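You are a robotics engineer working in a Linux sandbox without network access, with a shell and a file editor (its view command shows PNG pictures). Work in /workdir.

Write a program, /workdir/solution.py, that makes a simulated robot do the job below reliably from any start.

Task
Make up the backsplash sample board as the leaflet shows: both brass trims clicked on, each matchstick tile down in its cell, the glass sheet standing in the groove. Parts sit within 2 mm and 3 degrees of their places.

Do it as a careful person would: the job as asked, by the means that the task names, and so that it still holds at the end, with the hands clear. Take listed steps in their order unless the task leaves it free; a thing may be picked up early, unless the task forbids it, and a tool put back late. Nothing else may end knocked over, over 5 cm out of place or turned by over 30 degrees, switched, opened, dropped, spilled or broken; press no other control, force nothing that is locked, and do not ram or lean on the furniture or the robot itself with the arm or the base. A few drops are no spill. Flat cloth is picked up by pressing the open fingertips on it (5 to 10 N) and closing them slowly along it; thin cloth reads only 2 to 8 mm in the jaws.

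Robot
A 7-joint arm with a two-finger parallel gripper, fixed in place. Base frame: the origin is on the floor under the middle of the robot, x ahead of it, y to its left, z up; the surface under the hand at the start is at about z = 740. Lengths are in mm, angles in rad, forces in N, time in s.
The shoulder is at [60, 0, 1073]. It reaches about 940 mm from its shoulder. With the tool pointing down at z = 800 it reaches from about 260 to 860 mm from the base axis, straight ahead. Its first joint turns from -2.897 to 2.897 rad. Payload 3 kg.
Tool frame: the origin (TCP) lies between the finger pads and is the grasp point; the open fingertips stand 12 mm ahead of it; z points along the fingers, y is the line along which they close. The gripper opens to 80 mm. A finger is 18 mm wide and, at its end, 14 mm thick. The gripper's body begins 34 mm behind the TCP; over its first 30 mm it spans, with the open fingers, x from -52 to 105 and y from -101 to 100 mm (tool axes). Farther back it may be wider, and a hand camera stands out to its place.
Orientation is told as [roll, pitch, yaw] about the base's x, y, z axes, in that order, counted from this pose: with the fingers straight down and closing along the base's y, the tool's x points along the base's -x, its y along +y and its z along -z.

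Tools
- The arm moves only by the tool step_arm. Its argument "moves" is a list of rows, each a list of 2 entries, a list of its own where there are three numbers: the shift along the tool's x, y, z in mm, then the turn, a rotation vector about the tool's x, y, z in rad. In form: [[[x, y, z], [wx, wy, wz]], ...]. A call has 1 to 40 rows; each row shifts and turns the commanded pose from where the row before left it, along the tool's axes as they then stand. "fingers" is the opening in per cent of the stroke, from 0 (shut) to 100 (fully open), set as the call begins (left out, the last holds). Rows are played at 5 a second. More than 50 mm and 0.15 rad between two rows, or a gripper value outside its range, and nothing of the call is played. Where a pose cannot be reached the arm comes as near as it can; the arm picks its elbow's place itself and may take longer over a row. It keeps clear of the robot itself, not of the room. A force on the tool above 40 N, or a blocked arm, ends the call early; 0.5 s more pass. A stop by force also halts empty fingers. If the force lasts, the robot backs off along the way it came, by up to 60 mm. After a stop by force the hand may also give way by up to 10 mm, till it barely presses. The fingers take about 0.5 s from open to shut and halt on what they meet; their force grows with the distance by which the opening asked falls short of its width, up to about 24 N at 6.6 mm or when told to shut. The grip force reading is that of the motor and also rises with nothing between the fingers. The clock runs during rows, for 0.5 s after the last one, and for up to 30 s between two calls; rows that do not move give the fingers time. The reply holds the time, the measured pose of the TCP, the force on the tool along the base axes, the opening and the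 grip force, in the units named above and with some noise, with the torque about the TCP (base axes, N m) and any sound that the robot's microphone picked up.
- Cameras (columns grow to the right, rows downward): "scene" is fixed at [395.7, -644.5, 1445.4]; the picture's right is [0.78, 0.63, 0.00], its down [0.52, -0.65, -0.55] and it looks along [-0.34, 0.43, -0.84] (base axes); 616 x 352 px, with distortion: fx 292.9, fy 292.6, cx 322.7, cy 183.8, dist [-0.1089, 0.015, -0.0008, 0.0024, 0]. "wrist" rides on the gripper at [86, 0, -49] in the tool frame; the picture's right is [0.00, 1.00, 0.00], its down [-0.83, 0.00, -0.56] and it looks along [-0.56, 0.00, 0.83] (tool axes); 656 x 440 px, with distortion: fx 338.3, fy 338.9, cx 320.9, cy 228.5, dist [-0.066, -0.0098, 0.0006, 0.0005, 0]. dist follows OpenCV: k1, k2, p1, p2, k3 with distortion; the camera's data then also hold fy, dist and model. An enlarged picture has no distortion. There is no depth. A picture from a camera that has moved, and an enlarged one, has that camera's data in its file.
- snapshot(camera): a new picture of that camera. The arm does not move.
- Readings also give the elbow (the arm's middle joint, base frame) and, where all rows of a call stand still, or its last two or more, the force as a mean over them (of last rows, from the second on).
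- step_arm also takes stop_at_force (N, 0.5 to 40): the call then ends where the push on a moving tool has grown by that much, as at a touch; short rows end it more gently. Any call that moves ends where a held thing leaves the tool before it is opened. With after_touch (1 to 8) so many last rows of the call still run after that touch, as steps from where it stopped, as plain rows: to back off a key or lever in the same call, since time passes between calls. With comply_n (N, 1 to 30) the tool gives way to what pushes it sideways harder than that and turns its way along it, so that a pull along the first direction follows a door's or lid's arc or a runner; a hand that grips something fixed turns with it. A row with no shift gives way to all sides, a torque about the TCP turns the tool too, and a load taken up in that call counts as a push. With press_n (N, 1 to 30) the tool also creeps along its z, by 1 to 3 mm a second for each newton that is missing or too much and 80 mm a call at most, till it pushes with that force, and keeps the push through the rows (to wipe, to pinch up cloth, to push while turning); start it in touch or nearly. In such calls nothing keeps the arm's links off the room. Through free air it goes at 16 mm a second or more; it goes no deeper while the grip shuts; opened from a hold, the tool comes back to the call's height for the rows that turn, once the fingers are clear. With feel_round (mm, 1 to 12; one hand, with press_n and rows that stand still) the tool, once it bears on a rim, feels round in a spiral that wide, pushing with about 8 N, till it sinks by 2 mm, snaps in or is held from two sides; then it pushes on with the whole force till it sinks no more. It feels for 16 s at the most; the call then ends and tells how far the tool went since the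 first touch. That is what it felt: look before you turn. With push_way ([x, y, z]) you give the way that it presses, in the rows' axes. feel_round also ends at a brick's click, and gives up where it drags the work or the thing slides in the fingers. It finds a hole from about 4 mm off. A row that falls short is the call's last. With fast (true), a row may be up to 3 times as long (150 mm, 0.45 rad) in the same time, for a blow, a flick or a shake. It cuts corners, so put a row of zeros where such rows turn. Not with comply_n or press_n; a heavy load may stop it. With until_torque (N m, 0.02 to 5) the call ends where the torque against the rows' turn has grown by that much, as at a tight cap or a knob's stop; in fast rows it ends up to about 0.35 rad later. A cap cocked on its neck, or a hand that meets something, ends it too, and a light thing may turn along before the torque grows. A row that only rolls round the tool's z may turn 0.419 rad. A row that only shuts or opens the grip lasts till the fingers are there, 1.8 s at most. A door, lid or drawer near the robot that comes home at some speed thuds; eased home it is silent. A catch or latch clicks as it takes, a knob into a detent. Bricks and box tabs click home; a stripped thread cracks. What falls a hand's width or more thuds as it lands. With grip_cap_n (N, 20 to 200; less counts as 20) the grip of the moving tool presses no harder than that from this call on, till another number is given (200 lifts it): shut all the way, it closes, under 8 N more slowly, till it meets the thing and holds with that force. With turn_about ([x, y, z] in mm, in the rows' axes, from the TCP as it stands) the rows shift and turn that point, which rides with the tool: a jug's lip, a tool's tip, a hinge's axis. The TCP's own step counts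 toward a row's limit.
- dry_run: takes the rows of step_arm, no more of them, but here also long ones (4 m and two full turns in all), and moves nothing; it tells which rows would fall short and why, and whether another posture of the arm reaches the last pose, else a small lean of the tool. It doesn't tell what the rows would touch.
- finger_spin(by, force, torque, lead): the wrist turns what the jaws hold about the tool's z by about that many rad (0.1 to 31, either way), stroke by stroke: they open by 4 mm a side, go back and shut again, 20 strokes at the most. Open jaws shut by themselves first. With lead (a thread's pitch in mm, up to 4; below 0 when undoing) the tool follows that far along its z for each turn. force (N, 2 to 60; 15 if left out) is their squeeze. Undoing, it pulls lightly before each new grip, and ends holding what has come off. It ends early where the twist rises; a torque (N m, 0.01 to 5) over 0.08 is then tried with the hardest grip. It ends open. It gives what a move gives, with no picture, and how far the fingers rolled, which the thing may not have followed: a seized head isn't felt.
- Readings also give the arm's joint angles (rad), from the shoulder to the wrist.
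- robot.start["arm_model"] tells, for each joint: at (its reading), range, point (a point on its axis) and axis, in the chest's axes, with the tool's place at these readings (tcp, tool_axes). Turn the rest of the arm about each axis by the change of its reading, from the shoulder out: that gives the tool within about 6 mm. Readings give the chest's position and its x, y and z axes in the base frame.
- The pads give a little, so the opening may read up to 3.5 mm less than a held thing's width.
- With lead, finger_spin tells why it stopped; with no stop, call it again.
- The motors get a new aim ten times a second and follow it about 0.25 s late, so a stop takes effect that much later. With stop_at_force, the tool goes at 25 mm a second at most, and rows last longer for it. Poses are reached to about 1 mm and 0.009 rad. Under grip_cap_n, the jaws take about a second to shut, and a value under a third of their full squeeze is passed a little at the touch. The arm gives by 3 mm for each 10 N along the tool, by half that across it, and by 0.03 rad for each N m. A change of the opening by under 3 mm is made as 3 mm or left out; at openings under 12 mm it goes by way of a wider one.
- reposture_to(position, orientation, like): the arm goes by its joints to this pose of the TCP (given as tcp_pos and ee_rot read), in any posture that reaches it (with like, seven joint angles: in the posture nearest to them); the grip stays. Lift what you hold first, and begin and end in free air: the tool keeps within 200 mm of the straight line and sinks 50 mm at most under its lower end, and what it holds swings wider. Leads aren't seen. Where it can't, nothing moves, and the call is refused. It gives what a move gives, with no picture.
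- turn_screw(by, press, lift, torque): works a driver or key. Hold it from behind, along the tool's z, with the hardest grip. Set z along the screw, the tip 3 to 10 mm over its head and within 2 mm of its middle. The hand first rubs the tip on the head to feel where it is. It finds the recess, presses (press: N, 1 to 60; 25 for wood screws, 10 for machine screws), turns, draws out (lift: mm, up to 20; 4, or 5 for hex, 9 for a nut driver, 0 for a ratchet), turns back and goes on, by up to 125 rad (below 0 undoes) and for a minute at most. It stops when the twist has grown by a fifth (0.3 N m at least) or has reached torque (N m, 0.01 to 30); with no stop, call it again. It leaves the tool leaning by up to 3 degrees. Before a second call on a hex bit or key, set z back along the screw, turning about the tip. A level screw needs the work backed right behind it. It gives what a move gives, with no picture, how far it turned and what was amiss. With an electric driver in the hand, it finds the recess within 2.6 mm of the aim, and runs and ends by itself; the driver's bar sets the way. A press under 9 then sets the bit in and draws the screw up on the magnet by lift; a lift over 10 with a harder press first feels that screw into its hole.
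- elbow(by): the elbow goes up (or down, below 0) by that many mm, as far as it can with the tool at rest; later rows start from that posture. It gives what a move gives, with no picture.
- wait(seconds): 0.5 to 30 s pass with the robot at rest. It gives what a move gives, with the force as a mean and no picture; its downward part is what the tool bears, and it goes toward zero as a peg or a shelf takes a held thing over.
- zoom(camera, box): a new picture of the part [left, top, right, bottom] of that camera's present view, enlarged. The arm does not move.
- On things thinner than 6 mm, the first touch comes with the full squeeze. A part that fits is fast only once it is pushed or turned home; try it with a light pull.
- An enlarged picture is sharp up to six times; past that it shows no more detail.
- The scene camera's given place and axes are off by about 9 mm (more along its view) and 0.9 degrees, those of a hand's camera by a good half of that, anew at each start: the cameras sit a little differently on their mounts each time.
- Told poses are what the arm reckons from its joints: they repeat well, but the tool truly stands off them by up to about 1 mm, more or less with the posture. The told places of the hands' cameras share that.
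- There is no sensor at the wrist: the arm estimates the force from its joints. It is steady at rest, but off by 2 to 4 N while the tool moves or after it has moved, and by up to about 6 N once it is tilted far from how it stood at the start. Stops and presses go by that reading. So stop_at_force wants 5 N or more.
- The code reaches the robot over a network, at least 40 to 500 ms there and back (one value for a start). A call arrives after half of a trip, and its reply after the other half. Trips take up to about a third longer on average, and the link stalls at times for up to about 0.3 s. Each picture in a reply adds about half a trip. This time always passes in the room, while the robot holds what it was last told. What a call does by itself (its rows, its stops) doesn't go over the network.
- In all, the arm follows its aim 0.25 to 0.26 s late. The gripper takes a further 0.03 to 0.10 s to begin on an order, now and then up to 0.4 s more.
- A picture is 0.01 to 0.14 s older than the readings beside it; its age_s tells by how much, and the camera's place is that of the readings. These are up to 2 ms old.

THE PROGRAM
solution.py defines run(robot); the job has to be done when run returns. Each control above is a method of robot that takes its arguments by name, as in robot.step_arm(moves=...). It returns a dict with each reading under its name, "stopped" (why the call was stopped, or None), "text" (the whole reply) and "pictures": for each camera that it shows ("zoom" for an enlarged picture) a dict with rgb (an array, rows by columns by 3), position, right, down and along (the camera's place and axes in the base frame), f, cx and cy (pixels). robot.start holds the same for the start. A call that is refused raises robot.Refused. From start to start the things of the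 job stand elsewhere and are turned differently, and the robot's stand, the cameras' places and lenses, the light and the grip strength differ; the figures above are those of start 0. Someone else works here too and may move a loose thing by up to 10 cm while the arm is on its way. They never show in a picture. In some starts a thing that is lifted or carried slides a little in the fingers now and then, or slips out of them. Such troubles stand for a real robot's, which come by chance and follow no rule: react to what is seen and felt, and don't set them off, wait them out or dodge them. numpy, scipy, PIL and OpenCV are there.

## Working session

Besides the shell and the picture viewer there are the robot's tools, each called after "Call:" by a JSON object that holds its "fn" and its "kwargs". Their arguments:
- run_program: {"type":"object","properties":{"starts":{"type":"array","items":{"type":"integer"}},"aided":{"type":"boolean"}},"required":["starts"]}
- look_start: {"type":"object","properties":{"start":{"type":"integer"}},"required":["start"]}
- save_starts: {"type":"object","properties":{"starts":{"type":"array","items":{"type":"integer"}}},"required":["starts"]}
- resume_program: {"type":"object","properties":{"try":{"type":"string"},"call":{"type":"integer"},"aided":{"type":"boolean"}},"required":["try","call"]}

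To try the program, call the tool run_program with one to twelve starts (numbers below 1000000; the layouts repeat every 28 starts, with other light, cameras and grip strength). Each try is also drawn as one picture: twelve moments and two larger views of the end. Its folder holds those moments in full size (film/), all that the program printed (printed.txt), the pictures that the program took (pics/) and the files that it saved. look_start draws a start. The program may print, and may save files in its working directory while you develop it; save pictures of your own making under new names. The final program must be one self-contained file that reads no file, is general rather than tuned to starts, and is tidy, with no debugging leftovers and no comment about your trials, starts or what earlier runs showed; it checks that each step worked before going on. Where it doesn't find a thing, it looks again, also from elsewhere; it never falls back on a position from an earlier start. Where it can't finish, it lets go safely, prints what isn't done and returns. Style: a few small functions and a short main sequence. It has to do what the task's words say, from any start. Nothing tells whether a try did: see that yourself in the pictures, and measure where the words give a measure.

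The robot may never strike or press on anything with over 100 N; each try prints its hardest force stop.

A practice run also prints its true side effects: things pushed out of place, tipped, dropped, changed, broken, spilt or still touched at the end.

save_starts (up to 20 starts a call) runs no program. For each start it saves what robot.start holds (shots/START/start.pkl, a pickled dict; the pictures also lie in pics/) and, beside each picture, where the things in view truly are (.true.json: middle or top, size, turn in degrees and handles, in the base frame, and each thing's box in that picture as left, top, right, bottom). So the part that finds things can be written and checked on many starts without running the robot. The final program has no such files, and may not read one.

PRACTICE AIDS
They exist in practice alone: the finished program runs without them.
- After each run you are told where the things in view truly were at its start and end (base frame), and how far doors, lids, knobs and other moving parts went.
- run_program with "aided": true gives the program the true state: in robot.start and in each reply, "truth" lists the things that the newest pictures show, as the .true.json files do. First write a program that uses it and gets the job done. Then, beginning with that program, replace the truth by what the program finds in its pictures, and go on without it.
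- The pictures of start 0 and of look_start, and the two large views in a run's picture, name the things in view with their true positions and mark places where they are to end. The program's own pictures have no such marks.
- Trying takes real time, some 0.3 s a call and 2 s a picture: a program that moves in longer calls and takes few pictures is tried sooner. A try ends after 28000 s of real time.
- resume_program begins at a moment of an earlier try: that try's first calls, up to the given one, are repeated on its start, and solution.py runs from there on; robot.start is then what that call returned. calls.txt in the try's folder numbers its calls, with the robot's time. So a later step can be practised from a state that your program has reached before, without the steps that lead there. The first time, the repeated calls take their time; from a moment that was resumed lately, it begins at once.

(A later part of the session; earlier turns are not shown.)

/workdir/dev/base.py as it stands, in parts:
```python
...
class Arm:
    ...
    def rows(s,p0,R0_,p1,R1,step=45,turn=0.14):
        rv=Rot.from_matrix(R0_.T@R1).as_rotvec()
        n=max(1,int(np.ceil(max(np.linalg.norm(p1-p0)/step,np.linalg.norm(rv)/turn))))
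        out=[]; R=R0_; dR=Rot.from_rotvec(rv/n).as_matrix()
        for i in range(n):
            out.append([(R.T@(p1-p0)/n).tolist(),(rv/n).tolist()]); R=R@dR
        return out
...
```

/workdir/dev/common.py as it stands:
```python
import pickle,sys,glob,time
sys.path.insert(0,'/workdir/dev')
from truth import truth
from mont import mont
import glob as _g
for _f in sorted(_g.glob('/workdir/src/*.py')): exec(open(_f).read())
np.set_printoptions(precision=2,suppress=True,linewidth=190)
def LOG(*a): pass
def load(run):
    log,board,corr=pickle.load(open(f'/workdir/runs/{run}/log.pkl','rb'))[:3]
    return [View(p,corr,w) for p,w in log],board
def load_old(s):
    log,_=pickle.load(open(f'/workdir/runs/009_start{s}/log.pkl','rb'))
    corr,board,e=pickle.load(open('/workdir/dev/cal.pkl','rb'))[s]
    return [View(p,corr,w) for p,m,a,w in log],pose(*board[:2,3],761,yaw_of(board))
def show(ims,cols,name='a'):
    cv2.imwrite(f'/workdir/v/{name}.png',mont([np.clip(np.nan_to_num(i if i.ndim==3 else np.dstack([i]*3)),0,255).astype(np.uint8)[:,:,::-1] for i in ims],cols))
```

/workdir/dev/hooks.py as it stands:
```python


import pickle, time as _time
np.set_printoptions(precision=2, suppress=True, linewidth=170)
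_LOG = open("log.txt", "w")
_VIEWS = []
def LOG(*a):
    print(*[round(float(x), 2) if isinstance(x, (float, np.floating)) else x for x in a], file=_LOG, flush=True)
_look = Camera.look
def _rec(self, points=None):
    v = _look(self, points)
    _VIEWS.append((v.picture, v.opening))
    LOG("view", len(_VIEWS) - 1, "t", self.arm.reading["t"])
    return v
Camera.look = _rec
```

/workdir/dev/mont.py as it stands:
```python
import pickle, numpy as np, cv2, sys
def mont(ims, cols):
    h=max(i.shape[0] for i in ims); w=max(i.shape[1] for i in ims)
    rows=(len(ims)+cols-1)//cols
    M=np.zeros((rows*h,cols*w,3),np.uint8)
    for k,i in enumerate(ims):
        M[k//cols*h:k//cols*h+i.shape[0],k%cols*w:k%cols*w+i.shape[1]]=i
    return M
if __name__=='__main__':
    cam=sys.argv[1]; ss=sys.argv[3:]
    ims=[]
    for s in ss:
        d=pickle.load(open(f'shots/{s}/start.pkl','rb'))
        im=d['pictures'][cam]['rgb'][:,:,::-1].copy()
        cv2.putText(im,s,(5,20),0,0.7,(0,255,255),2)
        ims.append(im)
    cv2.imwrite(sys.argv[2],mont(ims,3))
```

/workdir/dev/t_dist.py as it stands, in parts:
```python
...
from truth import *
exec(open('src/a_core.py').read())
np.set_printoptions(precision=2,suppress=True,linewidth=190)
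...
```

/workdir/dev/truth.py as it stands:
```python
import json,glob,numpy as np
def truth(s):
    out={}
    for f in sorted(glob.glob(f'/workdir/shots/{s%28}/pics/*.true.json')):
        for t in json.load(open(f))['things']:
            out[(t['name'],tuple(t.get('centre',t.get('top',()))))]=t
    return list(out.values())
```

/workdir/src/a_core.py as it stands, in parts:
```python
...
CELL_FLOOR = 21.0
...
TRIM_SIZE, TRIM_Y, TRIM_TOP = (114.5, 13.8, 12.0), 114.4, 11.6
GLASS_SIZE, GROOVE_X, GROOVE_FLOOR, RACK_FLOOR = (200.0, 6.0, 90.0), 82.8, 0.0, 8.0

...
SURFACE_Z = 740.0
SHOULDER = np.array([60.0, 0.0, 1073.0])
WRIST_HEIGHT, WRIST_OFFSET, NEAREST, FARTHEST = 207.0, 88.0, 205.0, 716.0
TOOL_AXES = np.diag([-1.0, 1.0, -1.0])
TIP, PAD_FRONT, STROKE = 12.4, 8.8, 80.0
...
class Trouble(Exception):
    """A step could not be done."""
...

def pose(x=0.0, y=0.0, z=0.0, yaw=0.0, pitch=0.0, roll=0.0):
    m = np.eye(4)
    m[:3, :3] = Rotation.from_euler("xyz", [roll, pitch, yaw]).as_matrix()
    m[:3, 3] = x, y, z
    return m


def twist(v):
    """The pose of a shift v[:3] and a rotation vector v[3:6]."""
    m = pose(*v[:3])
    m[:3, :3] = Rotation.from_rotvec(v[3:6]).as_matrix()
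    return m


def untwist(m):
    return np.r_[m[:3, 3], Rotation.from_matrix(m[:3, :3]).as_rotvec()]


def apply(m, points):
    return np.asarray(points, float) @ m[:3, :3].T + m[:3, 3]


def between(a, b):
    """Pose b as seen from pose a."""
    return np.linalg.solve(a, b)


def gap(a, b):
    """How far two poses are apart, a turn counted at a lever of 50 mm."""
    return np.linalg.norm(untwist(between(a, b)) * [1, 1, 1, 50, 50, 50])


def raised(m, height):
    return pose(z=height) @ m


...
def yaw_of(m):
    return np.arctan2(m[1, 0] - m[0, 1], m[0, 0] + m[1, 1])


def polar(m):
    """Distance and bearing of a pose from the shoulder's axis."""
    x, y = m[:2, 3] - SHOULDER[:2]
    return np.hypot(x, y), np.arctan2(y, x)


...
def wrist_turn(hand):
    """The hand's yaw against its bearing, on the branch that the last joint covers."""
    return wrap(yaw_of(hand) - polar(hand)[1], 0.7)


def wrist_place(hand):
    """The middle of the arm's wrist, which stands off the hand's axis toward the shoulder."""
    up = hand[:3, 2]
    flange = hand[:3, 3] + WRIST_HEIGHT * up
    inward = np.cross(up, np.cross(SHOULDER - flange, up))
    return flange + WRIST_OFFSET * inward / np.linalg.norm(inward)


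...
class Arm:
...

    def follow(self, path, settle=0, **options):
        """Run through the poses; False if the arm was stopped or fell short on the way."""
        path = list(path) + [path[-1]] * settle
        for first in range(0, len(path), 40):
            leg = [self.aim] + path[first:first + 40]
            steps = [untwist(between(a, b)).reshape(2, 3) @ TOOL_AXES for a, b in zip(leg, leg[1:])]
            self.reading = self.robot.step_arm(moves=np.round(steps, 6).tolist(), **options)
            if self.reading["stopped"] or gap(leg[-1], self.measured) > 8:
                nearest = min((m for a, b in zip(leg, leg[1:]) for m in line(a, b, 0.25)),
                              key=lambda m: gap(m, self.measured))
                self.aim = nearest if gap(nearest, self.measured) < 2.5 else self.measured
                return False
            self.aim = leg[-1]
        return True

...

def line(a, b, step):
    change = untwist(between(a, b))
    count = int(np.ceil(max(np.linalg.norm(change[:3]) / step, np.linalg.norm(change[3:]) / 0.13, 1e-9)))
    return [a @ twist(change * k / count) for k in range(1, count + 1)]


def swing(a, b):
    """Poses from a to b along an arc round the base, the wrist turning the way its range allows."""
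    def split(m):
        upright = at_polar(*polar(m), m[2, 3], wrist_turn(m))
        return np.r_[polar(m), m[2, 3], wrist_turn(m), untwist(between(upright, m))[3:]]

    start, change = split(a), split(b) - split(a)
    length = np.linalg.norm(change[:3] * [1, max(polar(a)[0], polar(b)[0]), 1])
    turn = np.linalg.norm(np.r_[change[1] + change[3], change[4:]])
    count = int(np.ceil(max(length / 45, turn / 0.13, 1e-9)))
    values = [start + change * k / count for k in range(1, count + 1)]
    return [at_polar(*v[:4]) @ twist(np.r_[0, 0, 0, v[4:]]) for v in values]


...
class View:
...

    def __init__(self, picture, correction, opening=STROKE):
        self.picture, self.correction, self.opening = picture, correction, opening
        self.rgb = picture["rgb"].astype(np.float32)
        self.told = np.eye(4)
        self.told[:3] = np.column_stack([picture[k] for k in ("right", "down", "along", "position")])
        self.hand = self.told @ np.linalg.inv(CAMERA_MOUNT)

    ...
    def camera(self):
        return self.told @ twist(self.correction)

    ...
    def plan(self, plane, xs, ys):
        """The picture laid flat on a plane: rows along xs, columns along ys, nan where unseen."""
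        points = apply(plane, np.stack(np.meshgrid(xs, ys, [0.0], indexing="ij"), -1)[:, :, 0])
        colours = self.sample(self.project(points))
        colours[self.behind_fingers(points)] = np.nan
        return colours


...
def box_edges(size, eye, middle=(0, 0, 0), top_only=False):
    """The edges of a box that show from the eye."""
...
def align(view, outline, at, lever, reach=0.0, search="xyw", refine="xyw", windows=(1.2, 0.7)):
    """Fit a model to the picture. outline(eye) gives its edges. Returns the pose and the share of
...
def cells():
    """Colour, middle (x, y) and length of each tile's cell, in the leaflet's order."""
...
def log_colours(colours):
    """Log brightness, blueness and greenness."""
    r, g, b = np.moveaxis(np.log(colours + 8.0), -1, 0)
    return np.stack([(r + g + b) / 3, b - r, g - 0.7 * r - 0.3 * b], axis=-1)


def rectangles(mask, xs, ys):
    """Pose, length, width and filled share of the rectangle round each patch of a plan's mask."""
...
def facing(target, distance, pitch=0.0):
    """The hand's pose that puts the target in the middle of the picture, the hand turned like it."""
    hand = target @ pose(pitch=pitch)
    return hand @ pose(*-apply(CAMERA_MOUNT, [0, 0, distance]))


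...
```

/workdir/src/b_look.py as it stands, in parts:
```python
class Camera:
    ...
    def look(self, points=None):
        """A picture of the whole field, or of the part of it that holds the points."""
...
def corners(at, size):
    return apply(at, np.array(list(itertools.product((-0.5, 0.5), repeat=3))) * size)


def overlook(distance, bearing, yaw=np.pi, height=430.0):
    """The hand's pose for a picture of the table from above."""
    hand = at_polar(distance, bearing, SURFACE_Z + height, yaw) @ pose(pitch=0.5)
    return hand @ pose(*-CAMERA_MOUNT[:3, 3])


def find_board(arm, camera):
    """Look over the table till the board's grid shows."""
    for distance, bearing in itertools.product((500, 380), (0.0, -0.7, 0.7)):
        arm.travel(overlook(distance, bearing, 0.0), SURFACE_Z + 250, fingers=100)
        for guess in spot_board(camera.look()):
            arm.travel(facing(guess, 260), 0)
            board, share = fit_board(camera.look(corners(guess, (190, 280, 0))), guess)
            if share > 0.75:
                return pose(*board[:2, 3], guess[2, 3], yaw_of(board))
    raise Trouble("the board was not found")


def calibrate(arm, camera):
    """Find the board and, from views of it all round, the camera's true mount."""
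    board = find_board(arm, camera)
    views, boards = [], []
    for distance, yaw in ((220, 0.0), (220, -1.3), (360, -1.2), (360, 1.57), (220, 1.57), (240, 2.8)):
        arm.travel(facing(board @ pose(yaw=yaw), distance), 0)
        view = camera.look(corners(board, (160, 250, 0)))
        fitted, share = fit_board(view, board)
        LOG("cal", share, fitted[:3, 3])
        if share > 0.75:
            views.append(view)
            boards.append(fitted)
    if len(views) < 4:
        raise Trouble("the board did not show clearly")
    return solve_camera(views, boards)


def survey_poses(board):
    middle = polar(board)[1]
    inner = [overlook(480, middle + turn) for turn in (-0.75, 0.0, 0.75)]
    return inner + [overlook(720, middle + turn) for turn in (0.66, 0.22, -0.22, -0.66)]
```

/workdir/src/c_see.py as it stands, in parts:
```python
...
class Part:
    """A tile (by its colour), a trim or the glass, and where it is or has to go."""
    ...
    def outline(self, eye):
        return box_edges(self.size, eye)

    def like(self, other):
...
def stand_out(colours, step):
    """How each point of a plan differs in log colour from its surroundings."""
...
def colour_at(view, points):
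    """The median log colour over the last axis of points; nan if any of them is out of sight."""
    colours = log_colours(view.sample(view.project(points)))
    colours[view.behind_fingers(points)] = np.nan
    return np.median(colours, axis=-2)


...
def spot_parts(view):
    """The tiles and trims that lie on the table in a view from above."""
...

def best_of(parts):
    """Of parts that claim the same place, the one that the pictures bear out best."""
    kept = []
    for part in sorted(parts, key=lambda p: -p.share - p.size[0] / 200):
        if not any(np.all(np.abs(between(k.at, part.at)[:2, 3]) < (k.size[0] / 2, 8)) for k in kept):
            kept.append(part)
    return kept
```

View /workdir/v/a.png

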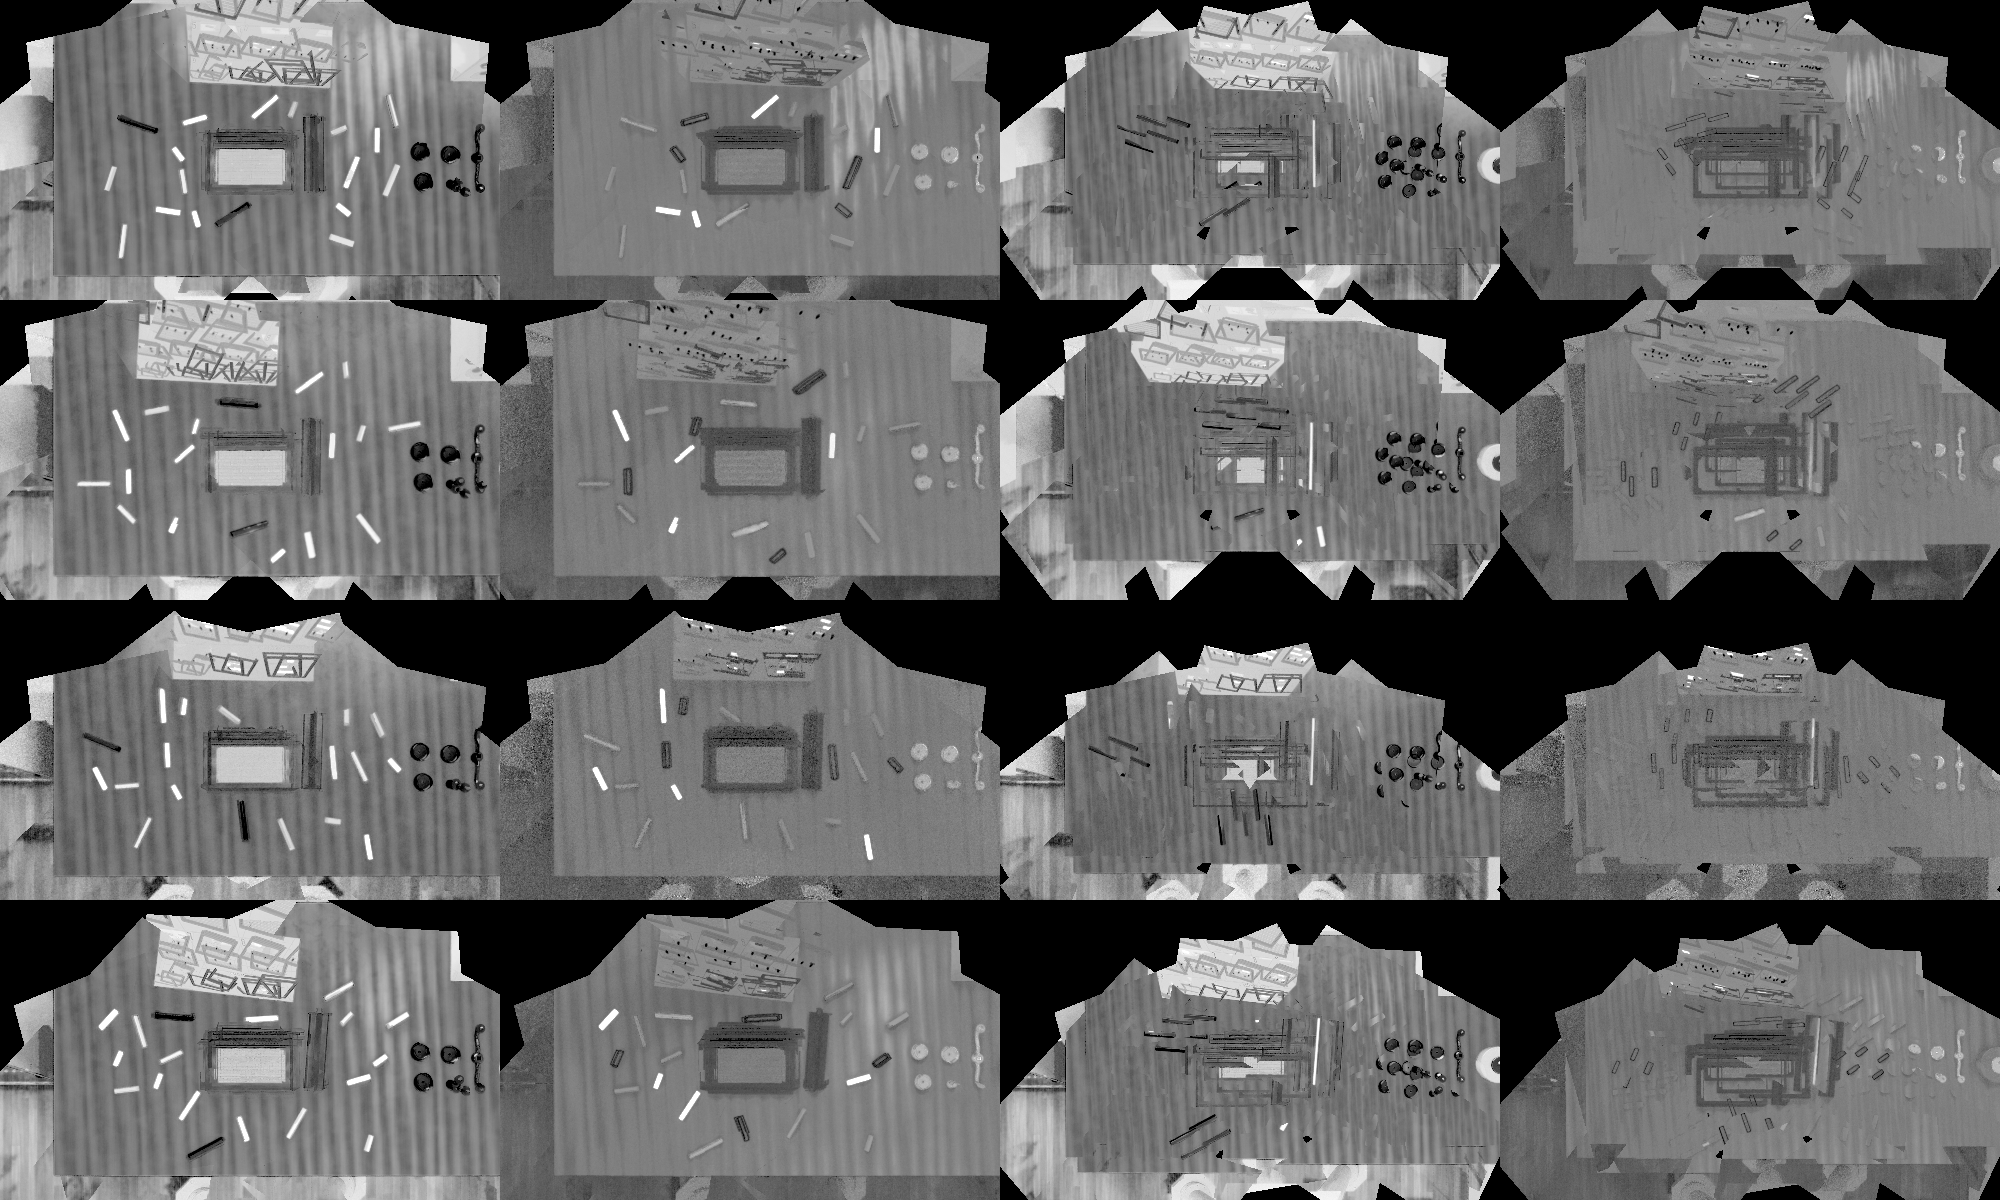

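```bash
cd /workdir && python - <<'E'
s=open('src/a_core.py').read()
a=s.index('    def follow(self'); b=s.index('def line(a, b, step):')
s=s[:a]+'''    def rows(self, path):
        steps = [untwist(between(a, b)).reshape(2, 3) @ TOOL_AXES for a, b in zip([self.aim] + path, path)]
        return np.round(steps, 6).tolist()

    def can_follow(self, path):
        path = path[::-1][::len(path) // 40 + 1][::-1]
        try:
            return "every row is in reach" in self.robot.dry_run(moves=self.rows(path))["text"]
        except self.robot.Refused:
            return False

    def follow(self, path, settle=0, **options):
        """Run through the poses; False if the arm was stopped or fell short on the way."""
        path = path + path[-1:] * settle
        for first in range(0, len(path), 40):
            leg = path[first:first + 40]
            self.reading = self.robot.step_arm(moves=self.rows(leg), **options)
            if self.reading["stopped"] or gap(leg[-1], self.measured) > 12:
                poses = [m for a, b in zip([self.aim] + leg, leg) for m in line(a, b, 0.25)]
                nearest = min(poses, key=lambda m: gap(m, self.measured))
                self.aim = nearest if gap(nearest, self.measured) < 2.5 else self.measured
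                return False
            self.aim = leg[-1]
        return True

    def move(self, goal, step=20.0, **options):
        return self.follow(line(self.aim, goal, step), **options)

    def travel(self, path, **options):
        """Follow a path through free air."""
        if not self.follow(path, settle=1, **options):
            raise Trouble("the arm did not get where it was sent")
        self.aim = self.aim @ twist(0.3 * untwist(between(self.aim, self.measured)))

    def fingers(self, width):
        self.follow([self.aim], fingers=opening(width))


def opening(width):
    return 100 * min(width, STROKE) / STROKE


def arc(a, b, height):
    """Poses that rise from a to the height, swing round the base and come down on b."""
    start, end = (raised(m, max(0.0, height - m[2, 3])) for m in (a, b))
    return line(a, start, 20) + [start] + swing(start, end) + [end] + line(end, b, 20)


'''+s[b:]
s=s.replace("def swing(a, b):","def swing(a, b, fineness=1):").replace("count = int(np.ceil(max(length / 45, turn / 0.13, 1e-9)))","count = int(np.ceil(max(length / 40, turn / 0.13, 1e-9))) * fineness")
s=s.replace('''def pose(x=0.0, y=0.0, z=0.0, yaw=0.0, pitch=0.0, roll=0.0):
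    m = np.eye(4)
    m[:3, :3] = Rotation.from_euler("xyz", [roll, pitch, yaw]).as_matrix()
    m[:3, 3] = x, y, z
    return m
''','''def pose(x=0.0, y=0.0, z=0.0, yaw=0.0, pitch=0.0, roll=0.0):
    m = np.eye(4)
    m[:3, 3] = x, y, z
    if yaw or pitch or roll:
        m[:3, :3] = Rotation.from_euler("xyz", [roll, pitch, yaw]).as_matrix()
    return m
''')
s=s.replace("WRIST_HEIGHT, WRIST_OFFSET, NEAREST, FARTHEST = 207.0, 88.0, 205.0, 716.0","WRIST_HEIGHT, WRIST_OFFSET, NEAREST, FARTHEST = 207.0, 88.0, 215.0, 715.0")
s=s.replace("    inward = np.cross(up, np.cross(SHOULDER - flange, up))","    inward = SHOULDER - flange - up * (up @ (SHOULDER - flange))")
s=s.replace("self.picture, self.correction, self.opening = picture, correction, opening","self.picture, self.correction, self.width = picture, correction, width").replace("def __init__(self, picture, correction, opening=STROKE)","def __init__(self, picture, correction, width=STROKE)").replace("self.opening","self.width")
s=s.replace("GLASS_SIZE, GROOVE_X, GROOVE_FLOOR, RACK_FLOOR = (200.0, 6.0, 90.0), 82.8, 0.0, 8.0","GLASS_SIZE, GROOVE_X, RACK_FLOOR, RACK_SIZE = (200.0, 6.0, 90.0), 82.8, 8.0, (228.0, 58.0, 26.0)\nLEAFLET_SLOPE = 1.8")
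open('src/a_core.py','w').write(s)

s=open('src/b_look.py').read()
s=s.replace("arm.travel(overlook(distance, bearing, 0.0), SURFACE_Z + 250, fingers=100)","arm.travel(arc(arm.aim, overlook(distance, bearing, 0.0), SURFACE_Z + 250), fingers=100)")
s=s.replace("arm.travel(facing(guess, 260), 0)","arm.travel(arc(arm.aim, facing(guess, 260), 0))")
s=s.replace("arm.travel(facing(board @ pose(yaw=yaw), distance), 0)","arm.travel(arc(arm.aim, facing(board @ pose(yaw=yaw), distance), 0))")
a=s.index("def survey_poses")
s=s[:a]+'''def survey(arm, camera, board):
    """Views from above that cover the table round the board."""
    stations = [(480, turn) for turn in (-0.75, 0.0, 0.75)] + [(720, turn) for turn in (0.66, 0.22, -0.22, -0.66)]
    for distance, turn in stations:
        arm.travel(arc(arm.aim, overlook(distance, polar(board)[1] + turn), SURFACE_Z + 320), fingers=100)
        yield camera.look()
'''
open('src/b_look.py','w').write(s)
s=open('dev/hooks.py').read().replace("v.opening","v.width"); open('dev/hooks.py','w').write(s)
E
cat > src/d_bench.py <<'E'


# ---------------------------------------------------------------- the table and what is on it

def block(xs, ys, z, step):
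    """A level grid of points over a rectangle."""
    axes = [np.linspace(low, high, int(np.ceil((high - low) / step)) + 1) for low, high in (xs, ys)]
    return np.stack(np.meshgrid(*axes, [z]), -1).reshape(-1, 3)


FINGER = np.vstack([block((-11, 11), (0, 16), -TIP, 4), block((-13, 13), (0, 29), 20, 7)])
PALM = np.vstack([block((-42, 46), (-107, 107), 27, 12), block((-56, 58), (-107, 107), 38, 20),
                  block((-60, 60), (-107, 107), 75, 20), block((-112, -42), (-52, 52), 33, 12),
                  block((-120, 75), (-60, 60), 62, 20), block((-75, 75), (-75, 75), 125, 25)])
WRIST = np.vstack([block((-40, 40), (-40, 40), -75, 20), block((-75, 75), (-75, 75), -45, 20)])


def finger_points(width):
    return np.vstack([(FINGER + [0, width / 2, 0]) * [1, side, 1] for side in (1, -1)])


def under(part, margin):
    """Points under a part that is carried."""
    x, y, z = np.array(part.size) / 2 + margin
    return apply(part.at, block((-x, x), (-y, y), -z, 5))


class Bench:
    """The parts on the table, and a map of how high things stand over it."""
    STEP = 2.0
    XS, YS = np.arange(-500, 560, STEP), np.arange(-800, 800, STEP)

    def __init__(self, board, views):
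        self.board, self.ground = board, raised(board, -CELL_FLOOR)
        self.to_map = np.diag([1 / self.STEP] * 2 + [1, 1]) @ np.linalg.inv(self.ground @ pose(self.XS[0], self.YS[0]))
        self.glass = self.find_glass(views)
        self.walls, self.clutter = self.find_obstacles(views)
        self.fittings = [Part("frame", (174, 258, 20), board @ pose(16, 0, -11)),
                         Part("ribs", (117, 232, 10.8), board),
                         Part("groove", (29.5, 226, 34), board @ pose(GROOVE_X)),
                         Part("rack", RACK_SIZE, pose(*self.glass.at[:2, 3], SURFACE_Z + 13, yaw_of(self.glass.at)))]
        self.loose, self.laid = [], []
        self.take_stock(views)

    def plans(self, views, height):
        """The views' log colours on a plane, against those of the wood."""
        colours = np.array([v.plan(raised(self.ground, height), self.XS, self.YS) for v in views])
        features = log_colours(colours)
        features -= np.nanmedian(features[:, 150:330:5, 200:600:5], axis=(0, 1, 2))
        return features, colours

    def find_glass(self, views):
        """The glass, by the strip at the height of its top that is not wood in any view."""
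        top = RACK_FLOOR + GLASS_SIZE[2]
        blueness = np.fmin.reduce(self.plans(views, top - 2)[0][..., 1])
        found = []
        for level in (0.2, 0.3, 0.4):
            for at, length, width, filled in rectangles(blueness > level, self.XS, self.YS):
                if 185 < length < 225 and width < 30:
                    glass = Part("glass", GLASS_SIZE, self.ground @ raised(at, top - GLASS_SIZE[2] / 2))
                    fits = [align(view, glass.outline, glass.at, 100, 6.0) for view in views]
                    glass.at, glass.share = max(fits, key=lambda fit: fit[1])
                    found.append(glass)
        if not found:
            raise Trouble("the glass sheet was not found")
        return max(found, key=lambda glass: glass.share)

    def find_obstacles(self, views):
        """Heights of the leaflets, which lean back from their front edges, and a mask of the lesser things."""
        features, colours = self.plans(views, 0)
        features[colours[..., 0] > 245] = 0
        bright, blue, green = np.moveaxis(features, -1, 0)
        paper = np.fmin.reduce(blue) > 0.22
        large = ndimage.binary_closing(paper & (np.fmax.reduce(bright) > -0.5), iterations=3)
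        large = cv2.morphologyEx(ndimage.binary_fill_holes(large).astype(np.uint8), cv2.MORPH_OPEN, np.ones((31, 31)))
        large[self.XS < 120] = 0
        large = cv2.dilate(cv2.dilate(large, np.ones((13, 13))) & paper | large, np.ones((1, 13)))
        depth = np.cumsum(np.maximum.accumulate(large, axis=0), axis=0) * self.STEP
        clutter = paper | (np.fmax.reduce(blue) < -0.2) | (np.fmax.reduce(bright) < -0.9)
        clutter = cv2.morphologyEx(clutter.astype(np.uint8), cv2.MORPH_OPEN, np.ones((4, 4)))
        clutter[(np.abs(self.XS - 16) < 110)[:, None] & (np.abs(self.YS) < 145)] = 0
        return np.where(depth > 0, np.minimum(LEAFLET_SLOPE * depth + 5, 290), -5.0), clutter

    def outline_mask(self, part, margin):
        mask = np.zeros(self.walls.shape, np.uint8)
        outline = apply(self.to_map, corners(part.at, np.add(part.size, 2 * margin)))[:, 1::-1]
        cv2.fillConvexPoly(mask, cv2.convexHull(np.rint(outline).astype(np.int32)), 1)
        return mask > 0

    def lookup(self, heights, points):
        """How far the points lie above what the map shows under them."""
        x, y, z = apply(self.to_map, points).T
        return z - heights[np.clip(np.rint(x), 0, len(self.XS) - 1).astype(int),
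                           np.clip(np.rint(y), 0, len(self.YS) - 1).astype(int)]

    def heights(self, without=None):
        heights = np.maximum(self.walls, np.where(self.clutter, 18.0, -5.0))
        for part in self.fittings + self.laid + self.loose + [self.glass]:
            if part is not without:
                mask = self.outline_mask(part, 7.0 if part.kind == "glass" else 0.0)
                heights[mask] = np.maximum(heights[mask], corners(part.at, part.size)[:, 2].max() - SURFACE_Z)
        return heights

    def take_stock(self, views):
        """Replace what is known of the loose parts by what the views show. Gives the parts seen."""
        seen = best_of([part for view in views for part in spot_parts(view)])
        seen = [part for part in seen if self.lookup(self.walls, part.at[None, :3, 3])[0] > 0
                and np.any(np.abs(between(self.board, part.at)[:2, 3] - (16, 0)) > (87, 129))]
        for part in seen:
            self.clutter[self.outline_mask(part, 9.0)] = 0
        hidden = [part for part in self.loose if not any(in_sight(view, part) for view in views)]
        self.loose = seen + [part for part in hidden if not any(overlap(other, part) for other in seen)]
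        return seen

    def headroom(self, heights, hand, points):
        """How far the arm, with these points of the fingers or the load, is above everything."""
        points = np.vstack([apply(hand, np.vstack([PALM, points])), WRIST + wrist_place(hand)])
        return self.lookup(heights, points).min()

    def route(self, start, goal, points, without=None):
        """A path over everything in the way, no higher than it needs to be."""
        heights = self.heights(without)
        for height in SURFACE_Z + np.array([70, 95, 130, 170, 230]):
            ends = [raised(m, max(0.0, height - m[2, 3])) for m in (start, goal)]
            if all(self.headroom(heights, m, points) > 10 for m in swing(*ends, fineness=3)):
                return arc(start, goal, height)
        return arc(start, goal, SURFACE_Z + 330)
E
python - <<'E'
s=open('/workdir/src/c_see.py').read()
a=s.index('def best_of')
s=s[:a]+'''def overlap(a, b):
    return np.all(np.abs(between(a.at, b.at)[:2, 3]) < (a.size[0] / 2, 8))


def best_of(parts):
    """Of parts that claim the same place, the one that the pictures bear out best."""
    kept = []
    for part in sorted(parts, key=lambda p: -p.share - p.size[0] / 200):
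        if not any(overlap(other, part) for other in kept):
            kept.append(part)
    return kept


def in_sight(view, part):
    """Whether the view looks steeply down on the part's place, with nothing of the hand before it."""
    ray = part.at[:3, 3] - view.camera[:3, 3]
    return np.hypot(*ray[:2]) < -0.4 * ray[2] and np.isfinite(colour_at(view, corners(part.at, np.add(part.size, 20)))).all()
'''
s=s.replace('''        return box_edges(self.size, eye)
''','''        edges = box_edges(self.size, eye)
        return edges[edges[:, 2] > -20] if self.kind == "glass" else edges
''')
open('/workdir/src/c_see.py','w').write(s)
E
cat > dev/t_bench.py <<'E'
exec(open('/workdir/dev/common.py').read())
from collections import Counter
ims=[]
for run in sys.argv[1:] or '010_start0 010_start4 010_start11 010_start19'.split():
    views,board=load(run); views=[v for v in views if v.camera[2,3]>1140 and abs(wrist_turn(v.hand)-3.1)<.3][:7]
    t=time.time(); b=Bench(board,views); t1=time.time(); H=b.heights()
    want=Counter((c,l-4) for c,m,l in cells()); want[('brass',TRIM_SIZE[0])]=2
    have=Counter((p.kind,p.size[0]) for p in b.loose)
    print(run,'%.1f %.2f'%(t1-t,time.time()-t1),'glass',b.glass.at[:3,3],'%.1f %.2f'%(np.degrees(yaw_of(b.glass.at)),b.glass.share),'missing',dict(want-have),'extra',dict(have-want))
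    im=np.dstack([np.clip(H*8+40,0,255),np.clip(H*2.5+12,0,255),np.clip(H,0,255)])[::-1,::-1]
    ims.append(im)
show(ims,2)
E
python dev/t_bench.py 2>&1 | grep -v -i -E "Warn"
```

```text
010_start0 5.4 0.01 glass [ 623.24 -190.55  793.  ] 0.3 0.89 missing {('brass', 114.5): 1} extra {('grey', 48.0): 1}
010_start4 4.6 0.01 glass [ 563.75 -180.04  793.  ] 0.3 1.00 missing {} extra {}
010_start11 4.0 0.01 glass [682.49 348.63 793.  ] 43.2 1.00 missing {} extra {}
010_start19 4.3 0.01 glass [679.14 -97.86 793.  ] -4.2 0.89 missing {} extra {}
```

View /workdir/v/a.png

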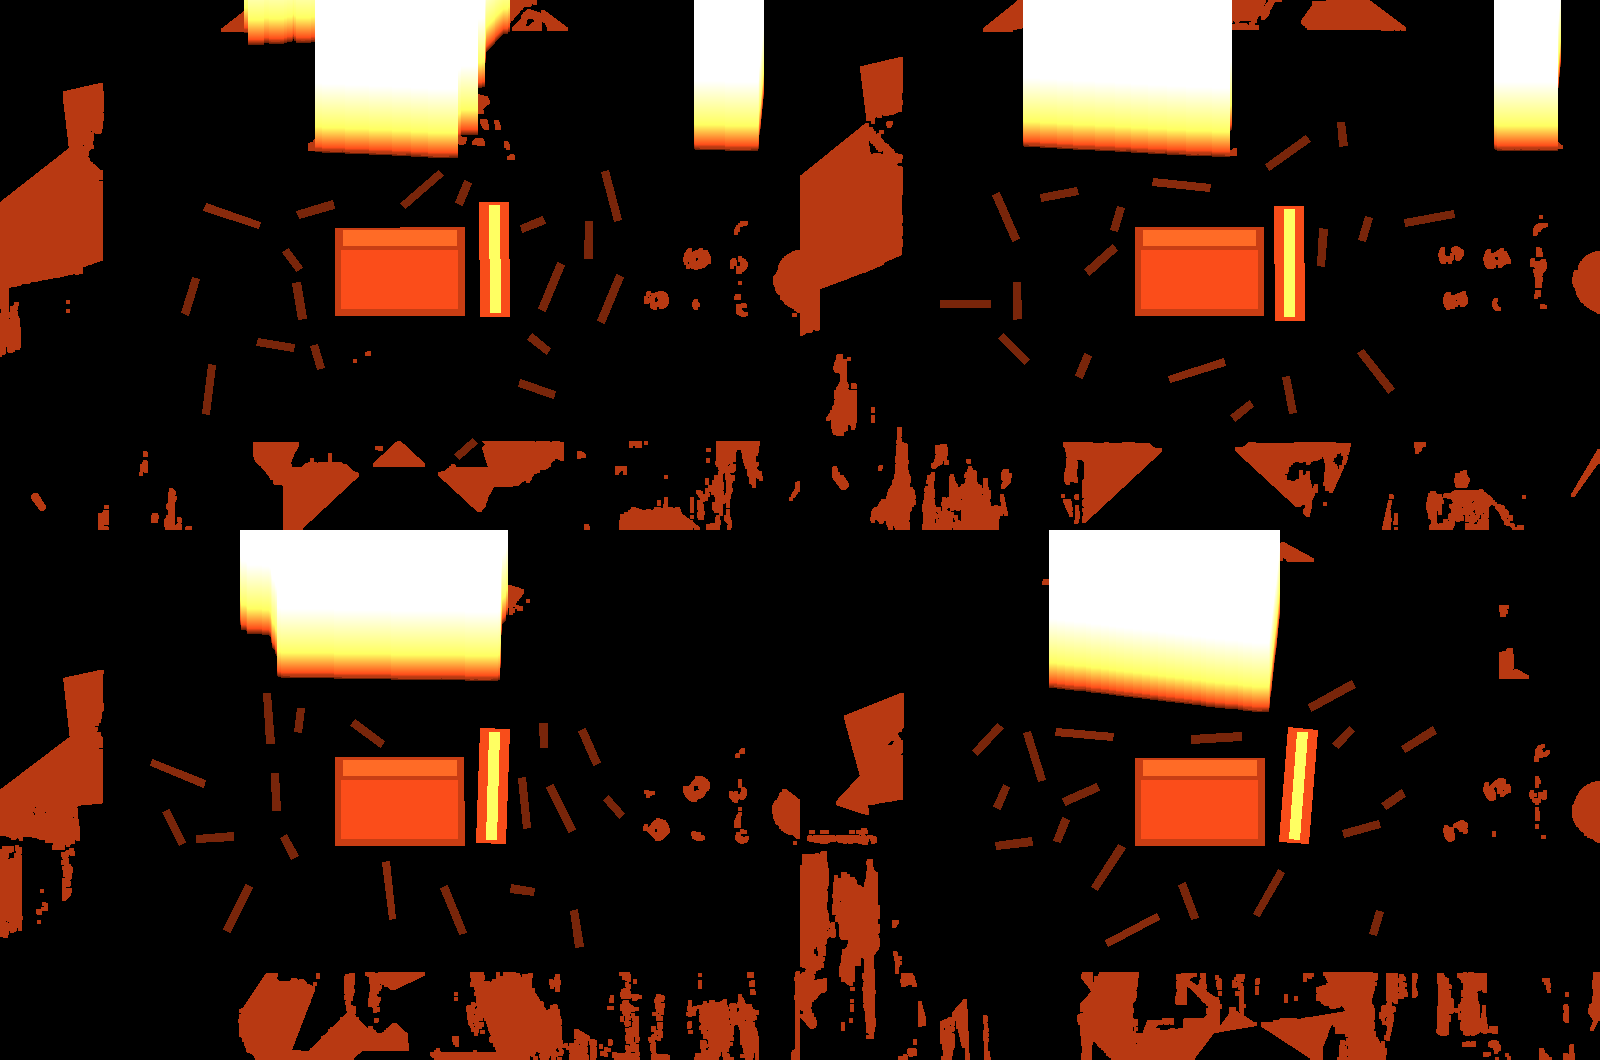

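```bash
cd /workdir && cat > dev/t_x.py <<'E'
exec(open('/workdir/dev/common.py').read())
ims=[]
for run,where in (('010_start0',(410,80)),('010_start11',(400,360)),('010_start4',(350,0))):
  views,board=load(run); views=views[-7:]
  for v in views:
    eye=v.camera[:3,3]; step=1.25
    xs,ys=(m+step*np.arange(-100,100) for m in where)
    P=v.plan(pose(z=746),xs,ys)
    if np.isfinite(P[70:130,70:130]).mean()<0.9: continue
    d=stand_out(P,step)
    ims+=[np.vstack([np.nan_to_num(P),np.dstack([128+900*d[...,2]]*3),np.dstack([128+300*d[...,1]]*3)])]
    print(run,[(p.kind,round(p.share,2)) for p in spot_parts(v) if np.hypot(*(p.at[:2,3]-where))<70])
show(ims,9)
E
python dev/t_x.py 2>&1 | grep -v -i -E "Warn|ims"
```

```text
010_start0 []
010_start11 [('brass', np.float64(0.68))]
010_start11 [('brass', np.float64(0.75))]
010_start11 [('brass', np.float64(0.73))]
010_start11 [('brass', np.float64(0.77))]
010_start11 [('brass', np.float64(0.6))]
010_start4 [('brass', np.float64(0.73))]
```

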